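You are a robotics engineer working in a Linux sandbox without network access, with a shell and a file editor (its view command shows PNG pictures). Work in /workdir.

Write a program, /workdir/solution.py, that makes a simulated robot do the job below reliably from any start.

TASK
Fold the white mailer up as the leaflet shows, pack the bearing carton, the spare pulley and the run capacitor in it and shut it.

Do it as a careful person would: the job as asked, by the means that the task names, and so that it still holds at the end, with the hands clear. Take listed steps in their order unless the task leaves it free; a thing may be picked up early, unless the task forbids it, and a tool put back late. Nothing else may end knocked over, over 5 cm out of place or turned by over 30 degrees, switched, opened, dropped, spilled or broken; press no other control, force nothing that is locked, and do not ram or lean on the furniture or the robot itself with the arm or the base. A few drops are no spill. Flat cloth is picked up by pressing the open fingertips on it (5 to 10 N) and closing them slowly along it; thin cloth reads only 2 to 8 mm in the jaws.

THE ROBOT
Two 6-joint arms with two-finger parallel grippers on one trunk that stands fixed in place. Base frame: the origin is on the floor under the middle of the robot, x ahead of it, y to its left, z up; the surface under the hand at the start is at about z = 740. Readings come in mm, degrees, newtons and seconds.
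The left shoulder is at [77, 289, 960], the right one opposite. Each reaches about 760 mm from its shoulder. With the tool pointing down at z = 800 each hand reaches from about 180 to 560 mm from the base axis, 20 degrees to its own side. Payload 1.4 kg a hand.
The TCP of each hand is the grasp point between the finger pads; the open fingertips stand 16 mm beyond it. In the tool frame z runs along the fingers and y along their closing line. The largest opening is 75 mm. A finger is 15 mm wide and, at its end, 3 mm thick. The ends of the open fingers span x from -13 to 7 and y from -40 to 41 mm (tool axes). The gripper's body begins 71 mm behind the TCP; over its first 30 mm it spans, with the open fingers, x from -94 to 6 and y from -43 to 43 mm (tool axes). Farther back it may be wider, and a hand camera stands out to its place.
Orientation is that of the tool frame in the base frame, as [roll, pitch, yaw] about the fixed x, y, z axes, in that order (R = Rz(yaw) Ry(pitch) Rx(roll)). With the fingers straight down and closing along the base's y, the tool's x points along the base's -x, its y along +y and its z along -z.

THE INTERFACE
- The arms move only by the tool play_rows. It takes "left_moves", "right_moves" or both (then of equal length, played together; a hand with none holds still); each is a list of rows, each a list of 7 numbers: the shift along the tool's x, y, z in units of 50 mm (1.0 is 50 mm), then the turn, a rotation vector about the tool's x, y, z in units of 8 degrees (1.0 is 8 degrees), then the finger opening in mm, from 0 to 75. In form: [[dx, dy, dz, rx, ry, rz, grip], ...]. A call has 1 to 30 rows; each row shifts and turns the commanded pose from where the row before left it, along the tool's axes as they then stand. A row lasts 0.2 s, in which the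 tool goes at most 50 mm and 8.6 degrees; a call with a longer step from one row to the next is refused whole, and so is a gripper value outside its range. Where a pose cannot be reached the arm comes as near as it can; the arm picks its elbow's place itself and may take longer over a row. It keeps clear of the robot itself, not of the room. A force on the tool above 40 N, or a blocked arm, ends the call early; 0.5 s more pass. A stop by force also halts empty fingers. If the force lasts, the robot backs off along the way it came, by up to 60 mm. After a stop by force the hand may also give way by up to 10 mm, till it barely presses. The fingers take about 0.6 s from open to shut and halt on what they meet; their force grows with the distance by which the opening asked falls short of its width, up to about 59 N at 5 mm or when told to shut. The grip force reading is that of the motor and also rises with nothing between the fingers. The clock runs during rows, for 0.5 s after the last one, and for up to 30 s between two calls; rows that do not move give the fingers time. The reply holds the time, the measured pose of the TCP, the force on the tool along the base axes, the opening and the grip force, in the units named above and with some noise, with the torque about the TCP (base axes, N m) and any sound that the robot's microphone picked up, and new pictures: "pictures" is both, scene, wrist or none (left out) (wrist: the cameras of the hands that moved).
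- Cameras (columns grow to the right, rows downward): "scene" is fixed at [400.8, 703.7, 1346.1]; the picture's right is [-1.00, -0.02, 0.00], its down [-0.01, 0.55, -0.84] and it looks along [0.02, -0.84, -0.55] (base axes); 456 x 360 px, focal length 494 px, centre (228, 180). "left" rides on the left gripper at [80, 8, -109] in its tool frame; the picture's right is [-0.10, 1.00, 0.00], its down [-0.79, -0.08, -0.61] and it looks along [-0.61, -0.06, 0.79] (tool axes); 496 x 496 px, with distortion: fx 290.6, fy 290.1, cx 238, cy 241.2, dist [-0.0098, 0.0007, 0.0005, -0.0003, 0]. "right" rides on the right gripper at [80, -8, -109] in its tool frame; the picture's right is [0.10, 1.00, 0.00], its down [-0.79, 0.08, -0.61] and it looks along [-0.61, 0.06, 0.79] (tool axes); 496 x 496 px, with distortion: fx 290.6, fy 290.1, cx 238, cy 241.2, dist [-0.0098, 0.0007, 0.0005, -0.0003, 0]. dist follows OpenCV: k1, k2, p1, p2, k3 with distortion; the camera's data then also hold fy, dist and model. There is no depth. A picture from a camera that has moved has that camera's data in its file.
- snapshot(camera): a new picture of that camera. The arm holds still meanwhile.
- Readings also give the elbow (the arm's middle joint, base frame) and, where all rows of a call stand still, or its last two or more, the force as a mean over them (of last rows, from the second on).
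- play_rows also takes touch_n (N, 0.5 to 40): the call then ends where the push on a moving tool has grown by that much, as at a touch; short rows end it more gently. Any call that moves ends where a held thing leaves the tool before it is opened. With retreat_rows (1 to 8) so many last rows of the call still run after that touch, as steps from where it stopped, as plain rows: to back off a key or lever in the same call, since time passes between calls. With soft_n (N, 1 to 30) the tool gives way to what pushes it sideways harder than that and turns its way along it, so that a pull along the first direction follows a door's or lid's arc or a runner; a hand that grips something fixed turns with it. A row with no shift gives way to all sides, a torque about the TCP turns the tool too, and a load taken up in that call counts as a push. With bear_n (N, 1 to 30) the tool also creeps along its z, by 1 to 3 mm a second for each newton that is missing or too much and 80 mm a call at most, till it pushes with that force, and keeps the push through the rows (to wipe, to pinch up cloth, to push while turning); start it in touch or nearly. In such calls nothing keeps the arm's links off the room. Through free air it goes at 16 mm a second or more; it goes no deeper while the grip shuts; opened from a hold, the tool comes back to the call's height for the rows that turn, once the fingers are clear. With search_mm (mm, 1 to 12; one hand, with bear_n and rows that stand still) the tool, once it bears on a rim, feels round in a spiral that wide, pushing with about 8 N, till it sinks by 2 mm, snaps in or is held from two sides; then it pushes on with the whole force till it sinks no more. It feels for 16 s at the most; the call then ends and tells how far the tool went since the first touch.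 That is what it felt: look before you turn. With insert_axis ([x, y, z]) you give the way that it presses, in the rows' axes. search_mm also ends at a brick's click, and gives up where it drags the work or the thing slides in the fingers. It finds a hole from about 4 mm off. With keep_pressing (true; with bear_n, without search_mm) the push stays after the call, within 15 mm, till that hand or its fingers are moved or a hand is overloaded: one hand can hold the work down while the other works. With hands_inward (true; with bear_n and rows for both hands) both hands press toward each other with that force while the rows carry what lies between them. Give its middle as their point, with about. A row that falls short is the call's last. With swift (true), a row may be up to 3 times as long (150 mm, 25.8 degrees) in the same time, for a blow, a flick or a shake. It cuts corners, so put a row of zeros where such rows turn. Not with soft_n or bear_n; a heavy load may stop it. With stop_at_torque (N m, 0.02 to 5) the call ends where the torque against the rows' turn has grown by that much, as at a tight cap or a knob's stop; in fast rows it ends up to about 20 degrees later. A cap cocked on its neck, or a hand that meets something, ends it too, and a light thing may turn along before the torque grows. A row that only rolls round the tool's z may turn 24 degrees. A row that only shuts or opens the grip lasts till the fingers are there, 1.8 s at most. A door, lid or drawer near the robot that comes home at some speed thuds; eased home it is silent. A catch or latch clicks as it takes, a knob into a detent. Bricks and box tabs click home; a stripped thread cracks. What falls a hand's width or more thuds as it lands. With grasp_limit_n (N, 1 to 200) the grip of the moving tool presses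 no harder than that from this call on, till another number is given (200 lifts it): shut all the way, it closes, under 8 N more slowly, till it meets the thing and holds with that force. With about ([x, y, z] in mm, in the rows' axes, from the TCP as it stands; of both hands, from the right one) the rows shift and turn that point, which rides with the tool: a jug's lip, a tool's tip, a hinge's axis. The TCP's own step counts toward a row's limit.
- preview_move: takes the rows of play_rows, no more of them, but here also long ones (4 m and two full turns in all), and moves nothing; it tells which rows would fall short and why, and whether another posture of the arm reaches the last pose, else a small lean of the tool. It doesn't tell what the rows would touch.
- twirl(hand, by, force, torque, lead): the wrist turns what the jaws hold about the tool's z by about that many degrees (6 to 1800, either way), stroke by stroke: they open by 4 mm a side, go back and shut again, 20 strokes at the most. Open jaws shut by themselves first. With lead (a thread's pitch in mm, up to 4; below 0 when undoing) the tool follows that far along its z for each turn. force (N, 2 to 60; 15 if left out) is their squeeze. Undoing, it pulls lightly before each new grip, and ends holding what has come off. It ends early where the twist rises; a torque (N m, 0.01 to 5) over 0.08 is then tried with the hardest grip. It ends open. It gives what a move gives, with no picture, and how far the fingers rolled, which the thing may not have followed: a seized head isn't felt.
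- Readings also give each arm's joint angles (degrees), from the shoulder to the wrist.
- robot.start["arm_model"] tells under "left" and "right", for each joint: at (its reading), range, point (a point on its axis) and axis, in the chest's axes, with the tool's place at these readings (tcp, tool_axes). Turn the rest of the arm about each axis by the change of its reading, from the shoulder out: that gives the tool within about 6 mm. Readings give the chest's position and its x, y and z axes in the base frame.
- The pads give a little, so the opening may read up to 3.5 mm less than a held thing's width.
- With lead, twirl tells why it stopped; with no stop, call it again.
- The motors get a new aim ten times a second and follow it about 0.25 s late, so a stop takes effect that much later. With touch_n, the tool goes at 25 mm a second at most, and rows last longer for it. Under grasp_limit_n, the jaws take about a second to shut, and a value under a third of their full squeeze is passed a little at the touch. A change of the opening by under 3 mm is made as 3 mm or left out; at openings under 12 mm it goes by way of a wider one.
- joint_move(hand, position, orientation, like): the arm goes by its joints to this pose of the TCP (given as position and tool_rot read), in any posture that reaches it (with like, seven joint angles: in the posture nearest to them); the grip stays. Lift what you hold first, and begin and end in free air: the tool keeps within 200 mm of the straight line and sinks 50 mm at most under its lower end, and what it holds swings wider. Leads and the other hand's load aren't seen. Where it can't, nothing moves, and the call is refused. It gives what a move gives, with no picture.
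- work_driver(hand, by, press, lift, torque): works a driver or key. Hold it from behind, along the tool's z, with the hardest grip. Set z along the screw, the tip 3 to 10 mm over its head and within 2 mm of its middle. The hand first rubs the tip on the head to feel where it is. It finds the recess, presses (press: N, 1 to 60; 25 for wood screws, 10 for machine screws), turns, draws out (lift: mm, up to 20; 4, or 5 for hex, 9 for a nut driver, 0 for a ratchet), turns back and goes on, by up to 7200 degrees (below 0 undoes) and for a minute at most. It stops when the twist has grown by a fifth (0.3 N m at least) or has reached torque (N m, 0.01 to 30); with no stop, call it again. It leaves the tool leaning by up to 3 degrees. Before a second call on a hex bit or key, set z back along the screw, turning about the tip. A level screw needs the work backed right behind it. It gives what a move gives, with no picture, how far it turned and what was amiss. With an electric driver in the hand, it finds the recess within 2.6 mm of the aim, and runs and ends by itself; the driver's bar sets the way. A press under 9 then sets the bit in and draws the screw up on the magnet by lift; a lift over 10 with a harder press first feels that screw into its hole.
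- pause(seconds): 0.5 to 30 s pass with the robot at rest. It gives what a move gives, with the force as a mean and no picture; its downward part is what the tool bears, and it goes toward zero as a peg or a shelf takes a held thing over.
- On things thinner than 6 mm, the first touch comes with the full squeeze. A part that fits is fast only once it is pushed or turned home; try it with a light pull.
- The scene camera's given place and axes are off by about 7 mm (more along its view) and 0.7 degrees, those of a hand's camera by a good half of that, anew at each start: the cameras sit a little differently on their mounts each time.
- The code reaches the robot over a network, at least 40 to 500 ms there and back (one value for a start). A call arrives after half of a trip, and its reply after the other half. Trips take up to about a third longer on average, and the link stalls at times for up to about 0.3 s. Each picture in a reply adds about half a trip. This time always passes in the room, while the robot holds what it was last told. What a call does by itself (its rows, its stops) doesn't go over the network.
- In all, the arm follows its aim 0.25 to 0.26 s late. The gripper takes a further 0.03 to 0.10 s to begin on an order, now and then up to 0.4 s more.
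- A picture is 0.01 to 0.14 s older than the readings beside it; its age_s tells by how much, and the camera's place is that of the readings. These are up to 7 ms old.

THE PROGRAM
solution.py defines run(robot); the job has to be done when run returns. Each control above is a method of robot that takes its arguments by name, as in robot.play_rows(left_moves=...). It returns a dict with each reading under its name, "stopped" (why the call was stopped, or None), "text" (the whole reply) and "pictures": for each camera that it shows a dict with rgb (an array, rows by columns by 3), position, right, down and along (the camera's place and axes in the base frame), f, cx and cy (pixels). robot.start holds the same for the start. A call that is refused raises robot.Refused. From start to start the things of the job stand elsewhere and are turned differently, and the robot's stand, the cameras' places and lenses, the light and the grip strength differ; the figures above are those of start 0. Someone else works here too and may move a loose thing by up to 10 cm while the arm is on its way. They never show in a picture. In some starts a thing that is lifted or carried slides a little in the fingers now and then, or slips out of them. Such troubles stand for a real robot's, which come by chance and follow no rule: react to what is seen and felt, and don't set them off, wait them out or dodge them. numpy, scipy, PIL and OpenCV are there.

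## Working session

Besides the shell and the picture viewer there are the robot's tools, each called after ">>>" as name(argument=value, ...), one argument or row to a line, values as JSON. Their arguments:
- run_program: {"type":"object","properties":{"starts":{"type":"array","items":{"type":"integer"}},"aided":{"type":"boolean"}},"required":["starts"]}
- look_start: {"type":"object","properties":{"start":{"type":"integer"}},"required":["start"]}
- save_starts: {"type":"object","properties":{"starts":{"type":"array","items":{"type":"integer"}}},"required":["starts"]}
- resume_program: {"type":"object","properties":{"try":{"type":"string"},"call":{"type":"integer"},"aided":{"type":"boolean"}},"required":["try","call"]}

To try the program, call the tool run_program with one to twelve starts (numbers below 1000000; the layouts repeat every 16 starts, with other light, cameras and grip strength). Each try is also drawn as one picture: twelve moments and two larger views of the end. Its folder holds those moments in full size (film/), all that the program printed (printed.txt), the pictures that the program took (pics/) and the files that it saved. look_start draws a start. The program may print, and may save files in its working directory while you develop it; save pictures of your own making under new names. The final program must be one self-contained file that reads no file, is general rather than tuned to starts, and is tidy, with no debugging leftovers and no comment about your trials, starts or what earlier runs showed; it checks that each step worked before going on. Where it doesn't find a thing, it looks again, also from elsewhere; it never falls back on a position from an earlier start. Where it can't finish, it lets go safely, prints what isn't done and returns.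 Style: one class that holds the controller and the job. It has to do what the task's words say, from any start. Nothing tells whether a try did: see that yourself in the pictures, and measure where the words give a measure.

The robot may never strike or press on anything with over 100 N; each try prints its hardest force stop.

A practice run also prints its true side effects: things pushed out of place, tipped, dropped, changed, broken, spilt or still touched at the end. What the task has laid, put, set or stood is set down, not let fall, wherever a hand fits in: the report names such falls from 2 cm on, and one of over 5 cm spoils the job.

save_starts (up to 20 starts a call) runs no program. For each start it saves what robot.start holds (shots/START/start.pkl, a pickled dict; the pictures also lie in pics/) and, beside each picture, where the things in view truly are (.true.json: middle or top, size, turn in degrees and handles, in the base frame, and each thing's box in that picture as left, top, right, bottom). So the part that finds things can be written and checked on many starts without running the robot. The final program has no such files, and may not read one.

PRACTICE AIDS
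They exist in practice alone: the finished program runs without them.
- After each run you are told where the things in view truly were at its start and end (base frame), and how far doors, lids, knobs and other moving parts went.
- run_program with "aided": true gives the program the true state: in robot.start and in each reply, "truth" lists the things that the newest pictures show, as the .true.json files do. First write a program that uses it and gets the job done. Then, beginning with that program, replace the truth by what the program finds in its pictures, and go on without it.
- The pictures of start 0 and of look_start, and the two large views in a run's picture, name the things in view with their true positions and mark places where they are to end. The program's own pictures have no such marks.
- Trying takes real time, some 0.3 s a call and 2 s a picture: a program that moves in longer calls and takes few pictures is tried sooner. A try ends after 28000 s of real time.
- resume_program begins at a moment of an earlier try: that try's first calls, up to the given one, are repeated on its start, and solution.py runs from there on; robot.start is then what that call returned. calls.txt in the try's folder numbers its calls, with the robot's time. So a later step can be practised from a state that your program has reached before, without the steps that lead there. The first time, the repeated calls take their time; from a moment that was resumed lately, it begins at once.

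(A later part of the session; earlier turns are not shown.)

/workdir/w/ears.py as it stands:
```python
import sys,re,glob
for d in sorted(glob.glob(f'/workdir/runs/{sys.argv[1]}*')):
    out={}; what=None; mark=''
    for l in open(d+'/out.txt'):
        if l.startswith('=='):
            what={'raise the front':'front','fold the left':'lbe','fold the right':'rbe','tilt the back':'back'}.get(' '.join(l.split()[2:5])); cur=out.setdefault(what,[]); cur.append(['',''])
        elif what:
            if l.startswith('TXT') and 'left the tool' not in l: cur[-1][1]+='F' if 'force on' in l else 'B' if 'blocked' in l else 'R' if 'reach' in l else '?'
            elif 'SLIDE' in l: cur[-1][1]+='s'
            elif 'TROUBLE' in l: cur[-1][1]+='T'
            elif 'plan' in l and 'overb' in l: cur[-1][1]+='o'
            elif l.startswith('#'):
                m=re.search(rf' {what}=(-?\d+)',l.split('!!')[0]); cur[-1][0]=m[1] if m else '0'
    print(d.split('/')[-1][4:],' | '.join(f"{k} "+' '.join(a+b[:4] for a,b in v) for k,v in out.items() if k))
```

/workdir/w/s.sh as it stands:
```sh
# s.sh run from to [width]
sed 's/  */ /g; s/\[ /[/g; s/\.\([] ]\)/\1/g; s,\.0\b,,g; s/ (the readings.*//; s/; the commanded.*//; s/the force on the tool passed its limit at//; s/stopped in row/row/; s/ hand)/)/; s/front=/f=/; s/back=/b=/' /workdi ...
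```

>>> run_program(
  starts=[8,25,17,30,3,5,6,10,11],
  aided=true,
)

```text
start 8: the program ran to its end; ended at 1908 s after 709 calls; force stops 1, the hardest at 40 N; side effects: none; picture: runs/058_start8/film.png
truly, at the start (base frame, mm): white mailer middle [431.0, -81.0, 741.0], turned -56.0 degrees; bearing carton middle [383.0, 264.0, 749.0], turned 86.0 degrees; white mailer inside top [434.0, -78.0, 743.0], turned -56.0 degrees; spare pulley middle [598.0, 196.0, 749.0], turned -67.0 degrees; run capacitor middle [282.0, 175.0, 750.0], turned -97.0 degrees; white mailer left front ear middle [292.0, -34.0, 741.0], turned to -0.0 degrees (shut 90.0, open 0.0); white mailer left outer wall middle [361.0, 23.0, 741.0], turned to -0.0 degrees (shut 90.0, open 0.0); white mailer front wall middle [356.0, -131.0, 741.0], turned to 0.0 degrees (shut 90.0, open 0.0); white mailer left wall top middle [342.0, 52.0, 741.0], turned to 0.0 degrees (shut 90.0, open 0.0); white mailer left inner wall middle [323.0, 81.0, 741.0], turned to 0.0 degrees (shut 90.0, open 0.0); white mailer left back ear middle [440.0, 66.0, 741.0], turned to 0.0 degrees (shut 90.0, open 0.0); white mailer right front ear middle [422.0, -227.0, 741.0], turned to -0.0 degrees (shut 90.0, open 0.0); white mailer back wall middle [506.0, -30.0, 741.0], turned to -0.0 degrees (shut 90.0, open 0.0); white mailer left lid wing middle [522.0, 107.0, 741.0], turned to 0.0 degrees (shut 90.0, open 0.0); white mailer right outer wall middle [501.0, -184.0, 741.0], turned to -0.0 degrees (shut 90.0, open 0.0); white mailer right wall top middle [520.0, -213.0, 741.0], turned to 0.0 degrees (shut 90.0, open 0.0)
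truly, at the end (base frame, mm): white mailer left wall top middle [358.0, 248.0, 804.0], turned to 93.5 degrees (shut 90.0, open 0.0); white mailer left front ear middle [325.0, 240.0, 772.0], turned to 89.5 degrees (shut 90.0, open 0.0); white mailer left outer wall middle [357.0, 252.0, 773.0], turned to 89.6 degrees (shut 90.0, open 0.0); white mailer left lid wing middle [360.0, 240.0, 779.0], turned to 92.4 degrees (shut 90.0, open 0.0); white mailer left inner wall middle [359.0, 245.0, 773.0], turned to 85.9 degrees (shut 90.0, open 0.0); white mailer right wall top middle [401.0, 73.0, 804.0], turned to 91.1 degrees (shut 90.0, open 0.0); white mailer lid middle [379.0, 161.0, 802.0], turned to 91.0 degrees (shut 90.0, open 0.0); white mailer right outer wall middle [401.0, 70.0, 773.0], turned to 89.6 degrees (shut 90.0, open 0.0); white mailer front wall middle [321.0, 147.0, 773.0], turned to 89.2 degrees (shut 90.0, open 0.0); white mailer right lid wing middle [399.0, 81.0, 779.0], turned to 89.9 degrees (shut 90.0, open 0.0); white mailer tuck flap middle [324.0, 147.0, 772.0], turned to 88.6 degrees (shut 90.0, open 0.0); white mailer right inner wall middle [400.0, 77.0, 773.0], turned to 88.3 degrees (shut 90.0, open 0.0); white mailer back wall middle [436.0, 175.0, 773.0], turned to 91.2 degrees (shut 90.0, open 0.0)
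truly, parts that move: white mailer left front ear turns from 90 (shut) to 0 (open) degrees: -0 at the start, -24.5 to 153.7 on the way, 89.5 at the end; white mailer left outer wall turns from 90 (shut) to 0 (open) degrees: -0 at the start, -0 to 90.4 on the way, 89.6 at the end; white mailer front wall turns from 90 (shut) to 0 (open) degrees: 0 at the start, 0 to 147.8 on the way, 89.2 at the end; white mailer left wall top turns from 90 (shut) to 0 (open) degrees: 0 at the start, -0.1 to 98.8 on the way, 93.5 at the end; white mailer left inner wall turns from 90 (shut) to 0 (open) degrees: 0 at the start, 0 to 107.3 on the way, 85.9 at the end; white mailer left back ear turns from 90 (shut) to 0 (open) degrees: 0 at the start, 0 to 158.2 on the way, 89.5 at the end; white mailer right front ear turns from 90 (shut) to 0 (open) degrees: -0 at the start, -24.5 to 147.4 on the way, 89.5 at the end; white mailer back wall turns from 90 (shut) to 0 (open) degrees: -0 at the start, -0.1 to 91.6 on the way, 91.2 at the end

start 25: the program ran to its end; ended at 1846 s after 656 calls; force stops 3, the hardest at 40 N; side effects: none; picture: runs/058_start25/film.png
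truly, at the start (base frame, mm): white mailer middle [326.0, -196.0, 741.0], turned -162.0 degrees; bearing carton middle [663.0, -6.0, 749.0], turned -21.0 degrees; white mailer inside top [327.0, -199.0, 743.0], turned -162.0 degrees; spare pulley middle [735.0, -198.0, 749.0], turned 52.0 degrees; run capacitor middle [614.0, 66.0, 750.0], turned -118.0 degrees; white mailer back wall middle [353.0, -282.0, 741.0], turned to -0.0 degrees (shut 90.0, open 0.0); white mailer right back ear middle [242.0, -316.0, 741.0], turned to 0.0 degrees (shut 90.0, open 0.0); white mailer right outer wall middle [207.0, -234.0, 741.0], turned to -0.0 degrees (shut 90.0, open 0.0); white mailer right wall top middle [173.0, -245.0, 741.0], turned to 0.0 degrees (shut 90.0, open 0.0); white mailer lid middle [381.0, -366.0, 741.0], turned to -0.0 degrees (shut 90.0, open 0.0); white mailer front wall middle [298.0, -110.0, 741.0], turned to 0.0 degrees (shut 90.0, open 0.0); white mailer right lid wing middle [281.0, -399.0, 741.0], turned to 0.0 degrees (shut 90.0, open 0.0); white mailer right front ear middle [188.0, -146.0, 741.0], turned to -0.0 degrees (shut 90.0, open 0.0); white mailer right inner wall middle [141.0, -255.0, 741.0], turned to 0.0 degrees (shut 90.0, open 0.0); white mailer left back ear middle [463.0, -245.0, 741.0], turned to 0.0 degrees (shut 90.0, open 0.0); white mailer left outer wall middle [444.0, -157.0, 741.0], turned to -0.0 degrees (shut 90.0, open 0.0)
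truly, at the end (base frame, mm): white mailer right wall top middle [386.0, -266.0, 804.0], turned to 92.6 degrees (shut 90.0, open 0.0); white mailer left wall top middle [391.0, -86.0, 805.0], turned to 90.3 degrees (shut 90.0, open 0.0); white mailer right lid wing middle [387.0, -256.0, 779.0], turned to 94.4 degrees (shut 90.0, open 0.0); white mailer right outer wall middle [386.0, -270.0, 773.0], turned to 89.6 degrees (shut 90.0, open 0.0); white mailer right inner wall middle [387.0, -263.0, 773.0], turned to 86.8 degrees (shut 90.0, open 0.0); white mailer lid middle [389.0, -176.0, 802.0], turned to 91.1 degrees (shut 90.0, open 0.0); white mailer front wall middle [329.0, -175.0, 773.0], turned to 89.2 degrees (shut 90.0, open 0.0); white mailer tuck flap middle [332.0, -175.0, 772.0], turned to 88.5 degrees (shut 90.0, open 0.0); white mailer left outer wall middle [391.0, -83.0, 773.0], turned to 89.6 degrees (shut 90.0, open 0.0); white mailer left lid wing middle [391.0, -95.0, 779.0], turned to 91.2 degrees (shut 90.0, open 0.0); white mailer left inner wall middle [391.0, -90.0, 773.0], turned to 89.0 degrees (shut 90.0, open 0.0); white mailer back wall middle [447.0, -178.0, 773.0], turned to 91.2 degrees (shut 90.0, open 0.0); leaflet middle [600.0, -508.0, 883.0], turned -139.0 degrees
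truly, parts that move: white mailer back wall turns from 90 (shut) to 0 (open) degrees: -0 at the start, -0.2 to 91.2 on the way, 91.2 at the end; white mailer right back ear turns from 90 (shut) to 0 (open) degrees: 0 at the start, 0 to 159.2 on the way, 89.5 at the end; white mailer right outer wall turns from 90 (shut) to 0 (open) degrees: -0 at the start, -0 to 90.4 on the way, 89.6 at the end; white mailer right wall top turns from 90 (shut) to 0 (open) degrees: 0 at the start, -0.1 to 99.8 on the way, 92.6 at the end; white mailer lid turns from 90 (shut) to 0 (open) degrees: -0 at the start, -1 to 91.1 on the way, 91.1 at the end; white mailer front wall turns from 90 (shut) to 0 (open) degrees: 0 at the start, 0 to 149 on the way, 89.2 at the end; white mailer right lid wing turns from 90 (shut) to 0 (open) degrees: 0 at the start, 0 to 172 on the way, 94.4 at the end; white mailer right front ear turns from 90 (shut) to 0 (open) degrees: -0 at the start, -25.2 to 153 on the way, 89.5 at the end

start 17: the program ran to its end; ended at 1799 s after 697 calls; force stops 1, the hardest at 40 N; side effects: none; picture: runs/058_start17/film.png
truly, at the start (base frame, mm): white mailer middle [318.0, -241.0, 741.0], turned -138.0 degrees; bearing carton middle [566.0, 23.0, 749.0], turned -176.0 degrees; white mailer inside top [321.0, -244.0, 743.0], turned -138.0 degrees; spare pulley middle [551.0, -172.0, 749.0], turned -57.0 degrees; run capacitor middle [691.0, -114.0, 750.0], turned -2.0 degrees; white mailer back wall middle [378.0, -309.0, 741.0], turned to -0.0 degrees (shut 90.0, open 0.0); white mailer right outer wall middle [225.0, -324.0, 741.0], turned to -0.0 degrees (shut 90.0, open 0.0); white mailer right back ear middle [291.0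, -385.0, 741.0], turned to 0.0 degrees (shut 90.0, open 0.0); white mailer right wall top middle [199.0, -347.0, 741.0], turned to 0.0 degrees (shut 90.0, open 0.0); white mailer front wall middle [258.0, -174.0, 741.0], turned to 0.0 degrees (shut 90.0, open 0.0); white mailer right front ear middle [172.0, -252.0, 741.0], turned to -0.0 degrees (shut 90.0, open 0.0); white mailer left front ear middle [345.0, -97.0, 741.0], turned to -0.0 degrees (shut 90.0, open 0.0); white mailer right inner wall middle [173.0, -370.0, 741.0], turned to 0.0 degrees (shut 90.0, open 0.0); white mailer lid middle [438.0, -375.0, 741.0], turned to -0.0 degrees (shut 90.0, open 0.0); white mailer right lid wing middle [359.0, -445.0, 741.0], turned to 0.0 degrees (shut 90.0, open 0.0); white mailer left back ear middle [464.0, -230.0, 741.0], turned to 0.0 degrees (shut 90.0, open 0.0)
truly, at the end (base frame, mm): white mailer middle [384.0, -161.0, 741.0], turned -95.0 degrees; run capacitor middle [345.0, -191.0, 753.0], turned -93.0 degrees; white mailer tuck flap middle [328.0, -156.0, 792.0], turned to 97.2 degrees (shut 90.0, open 0.0); white mailer lid middle [385.0, -161.0, 812.0], turned to 81.1 degrees (shut 90.0, open 0.0); white mailer left wall top middle [392.0, -71.0, 804.0], turned to 91.1 degrees (shut 90.0, open 0.0); white mailer left lid wing middle [388.0, -80.0, 789.0], turned to 92.1 degrees (shut 90.0, open 0.0); white mailer front wall middle [325.0, -156.0, 773.0], turned to 89.0 degrees (shut 90.0, open 0.0); white mailer left inner wall middle [392.0, -75.0, 773.0], turned to 88.2 degrees (shut 90.0, open 0.0); white mailer left outer wall middle [393.0, -68.0, 773.0], turned to 89.6 degrees (shut 90.0, open 0.0); white mailer right wall top middle [376.0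, -251.0, 804.0], turned to 92.7 degrees (shut 90.0, open 0.0); white mailer back wall middle [442.0, -167.0, 773.0], turned to 91.2 degrees (shut 90.0, open 0.0); white mailer right inner wall middle [376.0, -247.0, 773.0], turned to 86.6 degrees (shut 90.0, open 0.0); white mailer right outer wall middle [375.0, -254.0, 773.0], turned to 89.6 degrees (shut 90.0, open 0.0)
truly, parts that move: white mailer back wall turns from 90 (shut) to 0 (open) degrees: -0 at the start, -0.1 to 91.2 on the way, 91.2 at the end; white mailer right outer wall turns from 90 (shut) to 0 (open) degrees: -0 at the start, -0 to 90.4 on the way, 89.6 at the end; white mailer right back ear turns from 90 (shut) to 0 (open) degrees: 0 at the start, 0 to 157.3 on the way, 89.5 at the end; white mailer right wall top turns from 90 (shut) to 0 (open) degrees: 0 at the start, -0.1 to 99.6 on the way, 92.7 at the end; white mailer front wall turns from 90 (shut) to 0 (open) degrees: 0 at the start, 0 to 148.3 on the way, 89 at the end; white mailer right front ear turns from 90 (shut) to 0 (open) degrees: -0 at the start, -24.8 to 164 on the way, 89.5 at the end; white mailer left front ear turns from 90 (shut) to 0 (open) degrees: -0 at the start, -24.8 to 148.3 on the way, 89.5 at the end; white mailer right inner wall turns from 90 (shut) to 0 (open) degrees: 0 at the start, 0 to 107.8 on the way, 86.6 at the end

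start 30: the program ran to its end; ended at 1971 s after 719 calls; force stops 5, the hardest at 40 N; side effects: none; picture: runs/058_start30/film.png
truly, at the start (base frame, mm): white mailer middle [319.0, -164.0, 741.0], turned -154.0 degrees; bearing carton middle [470.0, 22.0, 749.0], turned -8.0 degrees; white mailer inside top [320.0, -168.0, 743.0], turned -154.0 degrees; spare pulley middle [684.0, -68.0, 749.0], turned 121.0 degrees; run capacitor middle [587.0, -54.0, 750.0], turned -177.0 degrees; white mailer back wall middle [358.0, -246.0, 741.0], turned to -0.0 degrees (shut 90.0, open 0.0); white mailer lid middle [396.0, -326.0, 741.0], turned to -0.0 degrees (shut 90.0, open 0.0); white mailer right back ear middle [253.0, -295.0, 741.0], turned to 0.0 degrees (shut 90.0, open 0.0); white mailer right lid wing middle [302.0, -372.0, 741.0], turned to 0.0 degrees (shut 90.0, open 0.0); white mailer left back ear middle [462.0, -194.0, 741.0], turned to 0.0 degrees (shut 90.0, open 0.0); white mailer right outer wall middle [206.0, -218.0, 741.0], turned to -0.0 degrees (shut 90.0, open 0.0); white mailer left lid wing middle [492.0, -281.0, 741.0], turned to 0.0 degrees (shut 90.0, open 0.0); white mailer left outer wall middle [431.0, -110.0, 741.0], turned to -0.0 degrees (shut 90.0, open 0.0); white mailer front wall middle [279.0, -83.0, 741.0], turned to 0.0 degrees (shut 90.0, open 0.0); white mailer tuck flap middle [433.0, -403.0, 741.0], turned to -0.0 degrees (shut 90.0, open 0.0); white mailer left wall top middle [463.0, -95.0, 741.0], turned to 0.0 degrees (shut 90.0, open 0.0)
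truly, at the end (base frame, mm): white mailer right wall top middle [387.0, -252.0, 804.0], turned to 93.6 degrees (shut 90.0, open 0.0); white mailer right outer wall middle [386.0, -255.0, 773.0], turned to 89.6 degrees (shut 90.0, open 0.0); white mailer right lid wing middle [388.0, -243.0, 779.0], turned to 93.5 degrees (shut 90.0, open 0.0); white mailer right inner wall middle [387.0, -248.0, 773.0], turned to 85.7 degrees (shut 90.0, open 0.0); white mailer left wall top middle [408.0, -73.0, 805.0], turned to 90.3 degrees (shut 90.0, open 0.0); white mailer left outer wall middle [409.0, -70.0, 773.0], turned to 89.6 degrees (shut 90.0, open 0.0); white mailer lid middle [398.0, -163.0, 802.0], turned to 91.1 degrees (shut 90.0, open 0.0); white mailer left lid wing middle [408.0, -81.0, 779.0], turned to 90.4 degrees (shut 90.0, open 0.0); white mailer left inner wall middle [408.0, -77.0, 773.0], turned to 89.1 degrees (shut 90.0, open 0.0); white mailer front wall middle [338.0, -155.0, 773.0], turned to 89.2 degrees (shut 90.0, open 0.0); white mailer tuck flap middle [341.0, -156.0, 772.0], turned to 88.5 degrees (shut 90.0, open 0.0); white mailer back wall middle [455.0, -170.0, 773.0], turned to 91.2 degrees (shut 90.0, open 0.0); leaflet middle [624.0, -440.0, 883.0], turned -129.0 degrees
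truly, parts that move: white mailer back wall turns from 90 (shut) to 0 (open) degrees: -0 at the start, -0.2 to 91.2 on the way, 91.2 at the end; white mailer lid turns from 90 (shut) to 0 (open) degrees: -0 at the start, -3.7 to 91.1 on the way, 91.1 at the end; white mailer right back ear turns from 90 (shut) to 0 (open) degrees: 0 at the start, 0 to 161.6 on the way, 89.5 at the end; white mailer right lid wing turns from 90 (shut) to 0 (open) degrees: 0 at the start, 0 to 165.4 on the way, 93.5 at the end; white mailer left back ear turns from 90 (shut) to 0 (open) degrees: 0 at the start, 0 to 156.1 on the way, 89.5 at the end; white mailer right outer wall turns from 90 (shut) to 0 (open) degrees: -0 at the start, -1.8 to 90.4 on the way, 89.6 at the end; white mailer left lid wing turns from 90 (shut) to 0 (open) degrees: 0 at the start, -1.7 to 169 on the way, 90.4 at the end; white mailer left outer wall turns from 90 (shut) to 0 (open) degrees: -0 at the start, -0 to 91.1 on the way, 89.6 at the end

start 3: the program ran to its end; ended at 1476 s after 582 calls; force stops 0; side effects: none; picture: runs/058_start3/film.png
truly, at the start (base frame, mm): white mailer middle [400.0, -198.0, 741.0], turned -119.0 degrees; bearing carton middle [587.0, 159.0, 749.0], turned -116.0 degrees; white mailer inside top [403.0, -200.0, 743.0], turned -119.0 degrees; spare pulley middle [696.0, -112.0, 749.0], turned -81.0 degrees; run capacitor middle [488.0, 90.0, 750.0], turned 167.0 degrees; white mailer front wall middle [321.0, -154.0, 741.0], turned to 0.0 degrees (shut 90.0, open 0.0); white mailer right front ear middle [265.0, -256.0, 741.0], turned to -0.0 degrees (shut 90.0, open 0.0); white mailer right outer wall middle [339.0, -307.0,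 741.0], turned to -0.0 degrees (shut 90.0, open 0.0); white mailer right wall top middle [322.0, -338.0, 741.0], turned to 0.0 degrees (shut 90.0, open 0.0); white mailer back wall middle [479.0, -242.0, 741.0], turned to -0.0 degrees (shut 90.0, open 0.0); white mailer right back ear middle [421.0, -343.0, 741.0], turned to 0.0 degrees (shut 90.0, open 0.0); white mailer left front ear middle [378.0, -53.0, 741.0], turned to -0.0 degrees (shut 90.0, open 0.0); white mailer right inner wall middle [305.0, -368.0, 741.0], turned to 0.0 degrees (shut 90.0, open 0.0); white mailer left outer wall middle [460.0, -89.0, 741.0], turned to -0.0 degrees (shut 90.0, open 0.0); white mailer left wall top middle [477.0, -58.0, 741.0], turned to 0.0 degrees (shut 90.0, open 0.0); white mailer left back ear middle [534.0, -140.0, 741.0], turned to 0.0 degrees (shut 90.0, open 0.0)
truly, at the end (base frame, mm): white mailer right wall top middle [385.0, -259.0, 804.0], turned to 93.1 degrees (shut 90.0, open 0.0); white mailer right lid wing middle [386.0, -250.0, 779.0], turned to 91.5 degrees (shut 90.0, open 0.0); white mailer right outer wall middle [385.0, -263.0, 773.0], turned to 89.6 degrees (shut 90.0, open 0.0); white mailer right inner wall middle [385.0, -255.0, 773.0], turned to 86.2 degrees (shut 90.0, open 0.0); white mailer left wall top middle [385.0, -79.0, 804.0], turned to 91.9 degrees (shut 90.0, open 0.0); white mailer lid middle [385.0, -169.0, 802.0], turned to 91.1 degrees (shut 90.0, open 0.0); white mailer front wall middle [326.0, -169.0, 773.0], turned to 89.2 degrees (shut 90.0, open 0.0); white mailer tuck flap middle [329.0, -169.0, 772.0], turned to 88.5 degrees (shut 90.0, open 0.0); white mailer left outer wall middle [385.0, -75.0, 773.0], turned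 to 89.6 degrees (shut 90.0, open 0.0); white mailer left lid wing middle [386.0, -87.0, 779.0], turned to 90.5 degrees (shut 90.0, open 0.0); white mailer left inner wall middle [385.0, -83.0, 773.0], turned to 87.5 degrees (shut 90.0, open 0.0); white mailer back wall middle [444.0, -169.0, 773.0], turned to 91.2 degrees (shut 90.0, open 0.0); leaflet middle [666.0, -462.0, 883.0], turned -133.0 degrees
truly, parts that move: white mailer front wall turns from 90 (shut) to 0 (open) degrees: 0 at the start, 0 to 148.7 on the way, 89.2 at the end; white mailer right front ear turns from 90 (shut) to 0 (open) degrees: -0 at the start, -26.5 to 154.7 on the way, 89.5 at the end; white mailer right outer wall turns from 90 (shut) to 0 (open) degrees: -0 at the start, -0 to 90.4 on the way, 89.6 at the end; white mailer right wall top turns from 90 (shut) to 0 (open) degrees: 0 at the start, -0.1 to 99.8 on the way, 93.1 at the end; white mailer back wall turns from 90 (shut) to 0 (open) degrees: -0 at the start, -0.2 to 91.2 on the way, 91.2 at the end; white mailer right back ear turns from 90 (shut) to 0 (open) degrees: 0 at the start, 0 to 159 on the way, 89.5 at the end; white mailer left front ear turns from 90 (shut) to 0 (open) degrees: -0 at the start, -26.5 to 154.8 on the way, 89.5 at the end; white mailer right inner wall turns from 90 (shut) to 0 (open) degrees: 0 at the start, 0 to 102.2 on the way, 86.2 at the end

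start 5: the program ran to its end; ended at 1429 s after 612 calls; force stops 3, the hardest at 40 N; side effects: none; picture: runs/058_start5/film.png
truly, at the start (base frame, mm): white mailer middle [303.0, -107.0, 741.0], turned -128.0 degrees; bearing carton middle [563.0, -85.0, 749.0], turned -12.0 degrees; white mailer inside top [306.0, -110.0, 743.0], turned -128.0 degrees; spare pulley middle [594.0, -166.0, 749.0], turned 42.0 degrees; run capacitor middle [573.0, 46.0, 750.0], turned 93.0 degrees; white mailer left front ear middle [303.0, 39.0, 741.0], turned to -0.0 degrees (shut 90.0, open 0.0); white mailer right back ear middle [302.0, -254.0, 741.0], turned to 0.0 degrees (shut 90.0, open 0.0); white mailer front wall middle [231.0, -52.0, 741.0], turned to 0.0 degrees (shut 90.0, open 0.0); white mailer left outer wall middle [379.0, -8.0, 741.0], turned to -0.0 degrees (shut 90.0, open 0.0); white mailer left wall top middle [401.0, 19.0, 741.0], turned to 0.0 degrees (shut 90.0, open 0.0); white mailer right lid wing middle [380.0, -301.0, 741.0], turned to 0.0 degrees (shut 90.0, open 0.0); white mailer right outer wall middle [226.0, -206.0, 741.0], turned to -0.0 degrees (shut 90.0, open 0.0); white mailer back wall middle [374.0, -163.0, 741.0], turned to -0.0 degrees (shut 90.0, open 0.0); white mailer left inner wall middle [422.0, 46.0, 741.0], turned to 0.0 degrees (shut 90.0, open 0.0); white mailer right wall top middle [205.0, -233.0, 741.0], turned to 0.0 degrees (shut 90.0, open 0.0); white mailer lid middle [444.0, -217.0, 741.0], turned to -0.0 degrees (shut 90.0, open 0.0)
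truly, at the end (base frame, mm): white mailer right wall top middle [391.0, -216.0, 804.0], turned to 92.9 degrees (shut 90.0, open 0.0); white mailer left wall top middle [427.0, -39.0, 805.0], turned to 85.7 degrees (shut 90.0, open 0.0); white mailer right outer wall middle [390.0, -219.0, 773.0], turned to 89.6 degrees (shut 90.0, open 0.0); white mailer right lid wing middle [393.0, -207.0, 779.0], turned to 92.8 degrees (shut 90.0, open 0.0); white mailer right inner wall middle [392.0, -212.0, 773.0], turned to 86.4 degrees (shut 90.0, open 0.0); white mailer left outer wall middle [427.0, -36.0, 773.0], turned to 89.6 degrees (shut 90.0, open 0.0); white mailer left lid wing middle [425.0, -48.0, 779.0], turned to 91.5 degrees (shut 90.0, open 0.0); white mailer left inner wall middle [426.0, -43.0, 774.0], turned to 93.6 degrees (shut 90.0, open 0.0); white mailer lid middle [409.0, -128.0, 802.0], turned to 91.1 degrees (shut 90.0, open 0.0); leaflet middle [514.0, -519.0, 883.0], turned -141.0 degrees; white mailer front wall middle [351.0, -116.0, 773.0], turned to 89.2 degrees (shut 90.0, open 0.0); white mailer tuck flap middle [354.0, -117.0, 772.0], turned to 88.5 degrees (shut 90.0, open 0.0); white mailer back wall middle [466.0, -139.0, 773.0], turned to 91.2 degrees (shut 90.0, open 0.0)
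truly, parts that move: white mailer left front ear turns from 90 (shut) to 0 (open) degrees: -0 at the start, -26.4 to 148.6 on the way, 89.5 at the end; white mailer right back ear turns from 90 (shut) to 0 (open) degrees: 0 at the start, 0 to 159.9 on the way, 89.5 at the end; white mailer front wall turns from 90 (shut) to 0 (open) degrees: 0 at the start, 0 to 148.8 on the way, 89.2 at the end; white mailer left outer wall turns from 90 (shut) to 0 (open) degrees: -0 at the start, -0 to 90.9 on the way, 89.6 at the end; white mailer left wall top turns from 90 (shut) to 0 (open) degrees: 0 at the start, -0.1 to 92.5 on the way, 85.7 at the end; white mailer right lid wing turns from 90 (shut) to 0 (open) degrees: 0 at the start, 0 to 172 on the way, 92.8 at the end; white mailer right outer wall turns from 90 (shut) to 0 (open) degrees: -0 at the start, -0 to 90.4 on the way, 89.6 at the end; white mailer back wall turns from 90 (shut) to 0 (open) degrees: -0 at the start, -0.1 to 91.5 on the way, 91.2 at the end

start 6: the program ran to its end; ended at 1635 s after 685 calls; force stops 2, the hardest at 40 N; side effects: none; picture: runs/058_start6/film.png
truly, at the start (base frame, mm): white mailer middle [330.0, -189.0, 741.0], turned -158.0 degrees; bearing carton middle [659.0, -232.0, 749.0], turned -117.0 degrees; white mailer inside top [332.0, -193.0, 743.0], turned -158.0 degrees; spare pulley middle [633.0, -75.0, 749.0], turned -42.0 degrees; run capacitor middle [514.0, 59.0, 750.0], turned 7.0 degrees; white mailer right back ear middle [256.0, -316.0, 741.0], turned to 0.0 degrees (shut 90.0, open 0.0); white mailer back wall middle [364.0, -273.0, 741.0], turned to -0.0 degrees (shut 90.0, open 0.0); white mailer right outer wall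 middle [214.0, -237.0, 741.0], turned to -0.0 degrees (shut 90.0, open 0.0); white mailer right wall top middle [182.0, -250.0, 741.0], turned to 0.0 degrees (shut 90.0, open 0.0); white mailer right lid wing middle [301.0, -396.0, 741.0], turned to 0.0 degrees (shut 90.0, open 0.0); white mailer lid middle [398.0, -355.0, 741.0], turned to -0.0 degrees (shut 90.0, open 0.0); white mailer right inner wall middle [150.0, -263.0, 741.0], turned to 0.0 degrees (shut 90.0, open 0.0); white mailer right front ear middle [189.0, -151.0, 741.0], turned to -0.0 degrees (shut 90.0, open 0.0); white mailer front wall middle [296.0, -106.0, 741.0], turned to 0.0 degrees (shut 90.0, open 0.0); white mailer left back ear middle [471.0, -228.0, 741.0], turned to 0.0 degrees (shut 90.0, open 0.0); white mailer left outer wall middle [446.0, -142.0, 741.0], turned to -0.0 degrees (shut 90.0, open 0.0)
truly, at the end (base frame, mm): white mailer right wall top middle [392.0, -248.0, 804.0], turned to 92.7 degrees (shut 90.0, open 0.0); white mailer right outer wall middle [392.0, -251.0, 773.0], turned to 89.6 degrees (shut 90.0, open 0.0); white mailer right lid wing middle [395.0, -239.0, 779.0], turned to 93.3 degrees (shut 90.0, open 0.0); white mailer right inner wall middle [393.0, -244.0, 773.0], turned to 86.7 degrees (shut 90.0, open 0.0); white mailer left wall top middle [429.0, -71.0, 805.0], turned to 88.7 degrees (shut 90.0, open 0.0); white mailer lid middle [411.0, -160.0, 802.0], turned to 91.1 degrees (shut 90.0, open 0.0); white mailer left outer wall middle [430.0, -68.0, 773.0], turned to 89.6 degrees (shut 90.0, open 0.0); white mailer left lid wing middle [428.0, -79.0, 779.0], turned to 89.9 degrees (shut 90.0, open 0.0); white mailer left inner wall middle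 [428.0, -75.0, 774.0], turned to 90.6 degrees (shut 90.0, open 0.0); white mailer front wall middle [353.0, -148.0, 773.0], turned to 89.2 degrees (shut 90.0, open 0.0); white mailer tuck flap middle [355.0, -148.0, 772.0], turned to 88.5 degrees (shut 90.0, open 0.0); white mailer back wall middle [468.0, -171.0, 773.0], turned to 91.2 degrees (shut 90.0, open 0.0); leaflet middle [604.0, -520.0, 883.0], turned -137.0 degrees
truly, parts that move: white mailer right back ear turns from 90 (shut) to 0 (open) degrees: 0 at the start, 0 to 156.7 on the way, 89.5 at the end; white mailer back wall turns from 90 (shut) to 0 (open) degrees: -0 at the start, -0.2 to 91.2 on the way, 91.2 at the end; white mailer right outer wall turns from 90 (shut) to 0 (open) degrees: -0 at the start, -0 to 90.4 on the way, 89.6 at the end; white mailer right wall top turns from 90 (shut) to 0 (open) degrees: 0 at the start, -0.1 to 99.3 on the way, 92.7 at the end; white mailer right lid wing turns from 90 (shut) to 0 (open) degrees: 0 at the start, 0 to 172 on the way, 93.3 at the end; white mailer lid turns from 90 (shut) to 0 (open) degrees: -0 at the start, -0.9 to 91.1 on the way, 91.1 at the end; white mailer right inner wall turns from 90 (shut) to 0 (open) degrees: 0 at the start, -0.1 to 98.9 on the way, 86.7 at the end; white mailer right front ear turns from 90 (shut) to 0 (open) degrees: -0 at the start, -27.9 to 157 on the way, 89.5 at the end

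start 10: the program ran to its end; ended at 1575 s after 627 calls; force stops 3, the hardest at 40 N; side effects: none; picture: runs/058_start10/film.png
truly, at the start (base frame, mm): white mailer middle [327.0, -222.0, 741.0], turned -115.0 degrees; bearing carton middle [693.0, -223.0, 749.0], turned 23.0 degrees; white mailer inside top [331.0, -223.0, 743.0], turned -115.0 degrees; spare pulley middle [613.0, 88.0, 749.0], turned -124.0 degrees; run capacitor middle [584.0, -27.0, 750.0], turned -118.0 degrees; white mailer front wall middle [245.0, -184.0, 741.0], turned to 0.0 degrees (shut 90.0, open 0.0); white mailer right outer wall middle [274.0, -335.0, 741.0], turned to -0.0 degrees (shut 90.0, open 0.0); white mailer back wall middle [409.0, -260.0, 741.0], turned to -0.0 degrees (shut 90.0, open 0.0); white mailer right front ear middle [197.0, -289.0, 741.0], turned to -0.0 degrees (shut 90.0, open 0.0); white mailer right back ear middle [359.0, -365.0, 741.0], turned to 0.0 degrees (shut 90.0, open 0.0); white mailer right wall top middle [259.0, -367.0, 741.0], turned to 0.0 degrees (shut 90.0, open 0.0); white mailer left outer wall middle [380.0, -108.0, 741.0], turned to -0.0 degrees (shut 90.0, open 0.0); white mailer right inner wall middle [245.0, -398.0, 741.0], turned to 0.0 degrees (shut 90.0, open 0.0); white mailer left front ear middle [295.0, -79.0, 741.0], turned to -0.0 degrees (shut 90.0, open 0.0); white mailer left back ear middle [457.0, -154.0, 741.0], turned to 0.0 degrees (shut 90.0, open 0.0); white mailer lid middle [490.0, -298.0, 741.0], turned to -0.0 degrees (shut 90.0, open 0.0)
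truly, at the end (base frame, mm): white mailer right wall top middle [365.0, -244.0, 804.0], turned to 92.4 degrees (shut 90.0, open 0.0); white mailer right outer wall middle [364.0, -248.0, 773.0], turned to 89.6 degrees (shut 90.0, open 0.0); white mailer right lid wing middle [367.0, -235.0, 779.0], turned to 93.4 degrees (shut 90.0, open 0.0); white mailer left wall top middle [396.0, -67.0, 805.0], turned to 90.2 degrees (shut 90.0, open 0.0); white mailer right inner wall middle [365.0, -241.0, 773.0], turned to 86.9 degrees (shut 90.0, open 0.0); white mailer left outer wall middle [396.0, -63.0, 773.0], turned to 89.6 degrees (shut 90.0, open 0.0); white mailer lid middle [380.0, -156.0, 802.0], turned to 91.0 degrees (shut 90.0, open 0.0); white mailer left lid wing middle [395.0, -75.0, 779.0], turned to 91.1 degrees (shut 90.0, open 0.0); white mailer left inner wall middle [395.0, -71.0, 773.0], turned to 89.2 degrees (shut 90.0, open 0.0); white mailer front wall middle [322.0, -145.0, 773.0], turned to 89.2 degrees (shut 90.0, open 0.0); white mailer tuck flap middle [325.0, -146.0, 772.0], turned to 88.6 degrees (shut 90.0, open 0.0); white mailer back wall middle [438.0, -166.0, 773.0], turned to 91.2 degrees (shut 90.0, open 0.0); leaflet middle [636.0, -481.0, 883.0], turned -137.0 degrees
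truly, parts that move: white mailer front wall turns from 90 (shut) to 0 (open) degrees: 0 at the start, 0 to 149.1 on the way, 89.2 at the end; white mailer right outer wall turns from 90 (shut) to 0 (open) degrees: -0 at the start, -0 to 90.4 on the way, 89.6 at the end; white mailer back wall turns from 90 (shut) to 0 (open) degrees: -0 at the start, -0.2 to 91.2 on the way, 91.2 at the end; white mailer right front ear turns from 90 (shut) to 0 (open) degrees: -0 at the start, -27.3 to 164.7 on the way, 89.5 at the end; white mailer right back ear turns from 90 (shut) to 0 (open) degrees: 0 at the start, 0 to 158 on the way, 89.5 at the end; white mailer right wall top turns from 90 (shut) to 0 (open) degrees: 0 at the start, -0.1 to 98.5 on the way, 92.4 at the end; white mailer left outer wall turns from 90 (shut) to 0 (open) degrees: -0 at the start, -0 to 90.6 on the way, 89.6 at the end; white mailer right inner wall turns from 90 (shut) to 0 (open) degrees: 0 at the start, -0.1 to 109.6 on the way, 86.9 at the end

start 11: the program ran to its end; ended at 1871 s after 781 calls; force stops 4, the hardest at 40 N; side effects: sk box left side is still touched; sk box left inner is still touched; picture: runs/058_start11/film.png
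truly, at the start (base frame, mm): white mailer middle [302.0, -190.0, 741.0], turned -124.0 degrees; bearing carton middle [586.0, -14.0, 749.0], turned -154.0 degrees; white mailer inside top [305.0, -192.0, 743.0], turned -124.0 degrees; spare pulley middle [628.0, -139.0, 749.0], turned -155.0 degrees; run capacitor middle [529.0, 109.0, 750.0], turned -173.0 degrees; white mailer back wall middle [377.0, -241.0, 741.0], turned to -0.0 degrees (shut 90.0, open 0.0); white mailer right back ear middle [311.0, -336.0, 741.0], turned to 0.0 degrees (shut 90.0, open 0.0); white mailer right outer wall middle [232.0, -294.0, 741.0], turned to -0.0 degrees (shut 90.0, open 0.0); white mailer front wall middle [227.0, -140.0, 741.0], turned to 0.0 degrees (shut 90.0, open 0.0); white mailer right wall top middle [213.0, -323.0, 741.0], turned to 0.0 degrees (shut 90.0, open 0.0); white mailer lid middle [451.0, -290.0, 741.0], turned to -0.0 degrees (shut 90.0, open 0.0); white mailer left back ear middle [441.0, -144.0, 741.0], turned to 0.0 degrees (shut 90.0, open 0.0); white mailer right front ear middle [163.0, -237.0, 741.0], turned to -0.0 degrees (shut 90.0, open 0.0); white mailer left outer wall middle [372.0, -87.0, 741.0], turned to -0.0 degrees (shut 90.0, open 0.0); white mailer right lid wing middle [392.0, -378.0, 741.0], turned to 0.0 degrees (shut 90.0, open 0.0); white mailer right inner wall middle [193.0, -351.0, 741.0], turned to 0.0 degrees (shut 90.0, open 0.0)
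truly, at the end (base frame, mm): white mailer middle [398.0, -142.0, 741.0], turned -95.0 degrees; bearing carton middle [586.0, -14.0, 749.0], turned -154.0 degrees; white mailer inside top [402.0, -142.0, 743.0], turned -95.0 degrees; spare pulley middle [628.0, -139.0, 749.0], turned -155.0 degrees; run capacitor middle [529.0, 109.0, 750.0], turned -173.0 degrees; white mailer left inner wall middle [406.0, -55.0, 774.0], turned to 96.3 degrees (shut 90.0, open 0.0); white mailer left outer wall middle [407.0, -49.0, 773.0], turned to 89.7 degrees (shut 90.0, open 0.0); white mailer left front ear middle [374.0, -49.0, 771.0], turned to 89.5 degrees (shut 90.0, open 0.0); white mailer left wall top middle [407.0, -52.0, 805.0], turned to 84.2 degrees (shut 90.0, open 0.0); white mailer left back ear middle [440.0, -55.0, 773.0], turned to 89.5 degrees (shut 90.0, open 0.0); white mailer right front ear middle [358.0, -229.0, 771.0], turned to 89.4 degrees (shut 90.0, open 0.0); white mailer right back ear middle [425.0, -244.0, 773.0], turned to 69.2 degrees (shut 90.0, open 0.0); white mailer right lid wing middle [454.0, -252.0, 862.0], turned to 0.0 degrees (shut 90.0, open 0.0); white mailer right inner wall middle [384.0, -306.0, 791.0], turned to 2.3 degrees (shut 90.0, open 0.0); white mailer right outer wall middle [387.0, -265.0, 748.0], turned to 12.2 degrees (shut 90.0, open 0.0); white mailer front wall middle [340.0, -136.0, 773.0], turned to 91.1 degrees (shut 90.0, open 0.0)
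truly, parts that move: white mailer back wall turns from 90 (shut) to 0 (open) degrees: -0 at the start, -0.1 to 89.9 on the way, 87.4 at the end; white mailer right back ear turns from 90 (shut) to 0 (open) degrees: 0 at the start, 0 to 156.8 on the way, 69.2 at the end; white mailer right outer wall turns from 90 (shut) to 0 (open) degrees: -0 at the start, -0.1 to 76 on the way, 12.2 at the end; white mailer front wall turns from 90 (shut) to 0 (open) degrees: 0 at the start, 0 to 148.6 on the way, 91.1 at the end; white mailer right wall top turns from 90 (shut) to 0 (open) degrees: 0 at the start, -0.1 to 106.1 on the way, 60.2 at the end; white mailer lid turns from 90 (shut) to 0 (open) degrees: -0 at the start, -0.5 to 0.2 on the way, -0.4 at the end; white mailer left back ear turns from 90 (shut) to 0 (open) degrees: 0 at the start, 0 to 157.7 on the way, 89.5 at the end; white mailer right front ear turns from 90 (shut) to 0 (open) degrees: -0 at the start, -26.1 to 161.5 on the way, 89.4 at the end
```

```bash
cd /workdir; python3 w/ears.py 058; grep -c TROUBLE runs/058*/out.txt | tr '\n' ' '; grep -h "END\|STUCK\|INSIDE" runs/058*/out.txt | cut -c1-130; sh w/s.sh 058_start17 520 800 170
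```

```text
start10 front 5 18 28 40 57 66 75so 86o | lbe 8 20 32 33F 36B 34B 34B 48 45F 38sB 49 74 83 | rbe 6 15 26 37F 65 79 84 | back 36
start11 front 5 21 32 40 31F 45 47 48 46 49 65s 80o 84o | lbe 9 24 34F 33 38sB 40 37B 38 44s 40 41 41s 41 41sB 41B 54 78 85 | rbe 9 22 36 70 80 | back 29 39
start17 front 4 18 29 42 58 69 80RRRs 85o | lbe 8 20 28 28 42 70s 70F 83 | rbe 7 19 27 37 71 80 | back 32 38
start25 front 6 17 28 79o 85o | lbe 0sT 8 12 19F 20F 31 37 37B 36B 38 44 40 72s 76F 85 | rbe 9 21 34 62 80 | back 36
start3 front 6 17 24 33 42 57 70 82so 85o | lbe 6 19 30 41 69 83 | rbe 8 14 22 33 40 66 84 | back 37
start30 front 6 17F 27 24o 34 80o 83o | lbe 9 24F 35 42F 37 37sB 38B 37B 37 40B 50 74 82 | rbe 9 21 34 70 83 | back 29 38
start5 front 5ssss 16 23 28F 34 48 80o 84o | lbe 9 20 32 36B 71 81 | rbe 8 20 32 62 81 | back 28 40
start6 front 5 6 19 30 25o 26o 78o 81o 87o | lbe 6 19s 28 28 42 42sF 66 80 | rbe 6 14 25 37 37F 69s 78 86 | back 37
start8 front 5 18F 24 78o 80o 86o | lbe 7s 21 33 34 35 38s 49 74 81 | rbe 8 19 27 38 40 64 79 | back 0T 32ss 40
runs/058_start10/out.txt:0 runs/058_start11/out.txt:6 runs/058_start17/out.txt:11 runs/058_start25/out.txt:1 runs/058_start3/out.txt:0 runs/058_start30/out.txt:2 runs/058_start5/out.txt:0 runs/058_start6/out.txt:0 runs/058_start8/out.txt:1   INSIDE 510 {}
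END 627 1689s, in calls 1326s
STUCK could not make the second side wall: the right flap did not roll over
END 781 2080s, in calls 1660s
  INSIDE 522 {}
  INSIDE 553 {'spa': np.float64(0.94)}
STUCK could not shut the lid: the right hand has no room
END 697 1987s, in calls 1415s
  INSIDE 535 {'bea': np.float64(1.03), 'spa': np.float64(0.94)}
END 656 1868s, in calls 1460s
  INSIDE 475 {}
END 582 1667s, in calls 1269s
  INSIDE 596 {'spa': np.float64(0.94)}
END 719 2120s, in calls 1608s
  INSIDE 508 {'spa': np.float64(1.04)}
END 612 1603s, in calls 1266s
  INSIDE 568 {}
END 685 1817s, in calls 1352s
  INSIDE 535 {'bea': np.float64(1.24), 'spa': np.float64(1.27), 'run': np.float64(0.97)}
END 709 2221s, in calls 1590s
 INSIDE 522 {}
 SEARCH 534 ['bea', 'spa', 'run'] 8 bea? spa? run:422/48
 DRAG 534 run capacitor [499 200] [478 73]
 plan l dragging q30 gap51 1 [0 22 22]
# 540 l 3 [380 -163 -96] f=89 b=89 run? 
TROUBLE 540 pack the parts the run capacitor is not where it was
# 543 l 2 [381 -163 -95] f=89 b=90 run? 
 SEARCH 550 ['run'] 4 run:9/21
 INSIDE 553 {'spa': np.float64(0.94)}
 SEARCH 567 ['bea', 'run'] 8 bea? run?
 plan l holding_lid q7 gap22 -1 [28 54 3]
# 571 l 2 [380 -163 -96] f=89 b=89 
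# 577 r 2 [380 -163 -96] f=89 b=89 g[2]
 plan r sweeping q6 gap1 1 [178 83 -25]
# 585 l 2 [390 -158 -96] f=89 b=90 rw=94 
 plan r holding_lid q13 gap27 1 [25 20 3]
# 589 r 2 [391 -158 -96] f=89 b=90 rw=94 
# 595 l 2 [391 -157 -95] f=89 b=90 rw=94 g[2]
 plan l sweeping q7 gap7 -1 [192 90 -3]
# 603 r 2 [393 -160 -95] f=90 b=90 lw=92 rw=94 
 plan l holding_lid q7 gap11 -1 [16 54 2]
# 607 l 2 [393 -160 -95] f=90 b=90 lw=92 rw=94 
# 622 l 5 [396 -161 -96] f=90 b=90 tuck=37 lw=92 rw=94 g[2]
 plan r tucking q12 gap21 1 [4 -12]
# 632 r 5 [396 -161 -96] f=90 b=90 tuck=37 lw=92 rw=94 
# 644 r 2 [396 -161 -96] f=90 b=91 lid=11 tuck=56 lw=92 rw=94 
 plan r tucking q10 gap3 -1 [0 0]
TXT 652 row 6 (right): the held thing left the tool
# 663 r 2 [382 -163 -95] f=89 b=91 lid=81 tuck=97 lw=92 rw=94 !! tuck:-6 
TROUBLE 664 shut the lid the right hand has no room
# 667 r 2 [382 -163 -95] f=89 b=91 lid=81 tuck=97 lw=92 rw=94 !! tuck:-5 
 SLIDE 667 [428 -135 -104]
TROUBLE 668 shut the lid the left hand has no room
# 671 r 2 [382 -163 -95] f=89 b=91 lid=81 tuck=97 lw=92 rw=94 
 SLIDE 671 [428 -135 -104]
TROUBLE 672 shut the lid the left hand has no room
# 675 r 2 [382 -163 -95] f=89 b=91 lid=81 tuck=97 lw=92 rw=94 !! x:4 
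 SLIDE 675 [428 -135 -104]
TROUBLE 676 shut the lid the left hand has no room
# 679 r 2 [382 -163 -95] f=89 b=91 lid=81 tuck=97 lw=92 rw=94 !! x:4 tuck:-6 
 SLIDE 679 [428 -135 -104]
TROUBLE 680 shut the lid the left hand has no room
# 683 r 2 [382 -163 -95] f=89 b=92 lid=81 tuck=97 lw=92 rw=94 !! x:5 tuck:-6 
 SLIDE 683 [428 -135 -104]
TROUBLE 684 shut the lid the left hand has no room
# 687 r 2 [382 -163 -95] f=89 b=91 lid=81 tuck=97 lw=92 rw=94 !! tuck:-5 
 SLIDE 687 [428 -135 -104]
TROUBLE 687 shut the lid the right hand has no room
# 690 r 2 [382 -163 -95] f=89 b=91 lid=81 tuck=97 lw=92 rw=94 
 SLIDE 690 [428 -135 -104]
TROUBLE 691 shut the lid the left hand has no room
# 694 r 2 [382 -163 -95] f=89 b=91 lid=81 tuck=97 lw=92 rw=94 !! x:5 tuck:-8 
 SLIDE 694 [428 -135 -104]
TROUBLE 694 shut the lid the right hand has no room
# 697 r 2 [382 -163 -95] f=89 b=91 lid=81 tuck=97 lw=92 rw=94 !! x:4 tuck:-11 
 SLIDE 697 [428 -135 -104]
TROUBLE 697 shut the lid the right hand has no room
STUCK could not shut the lid: the right hand has no room
END 697 1987s, in calls 1415s
```

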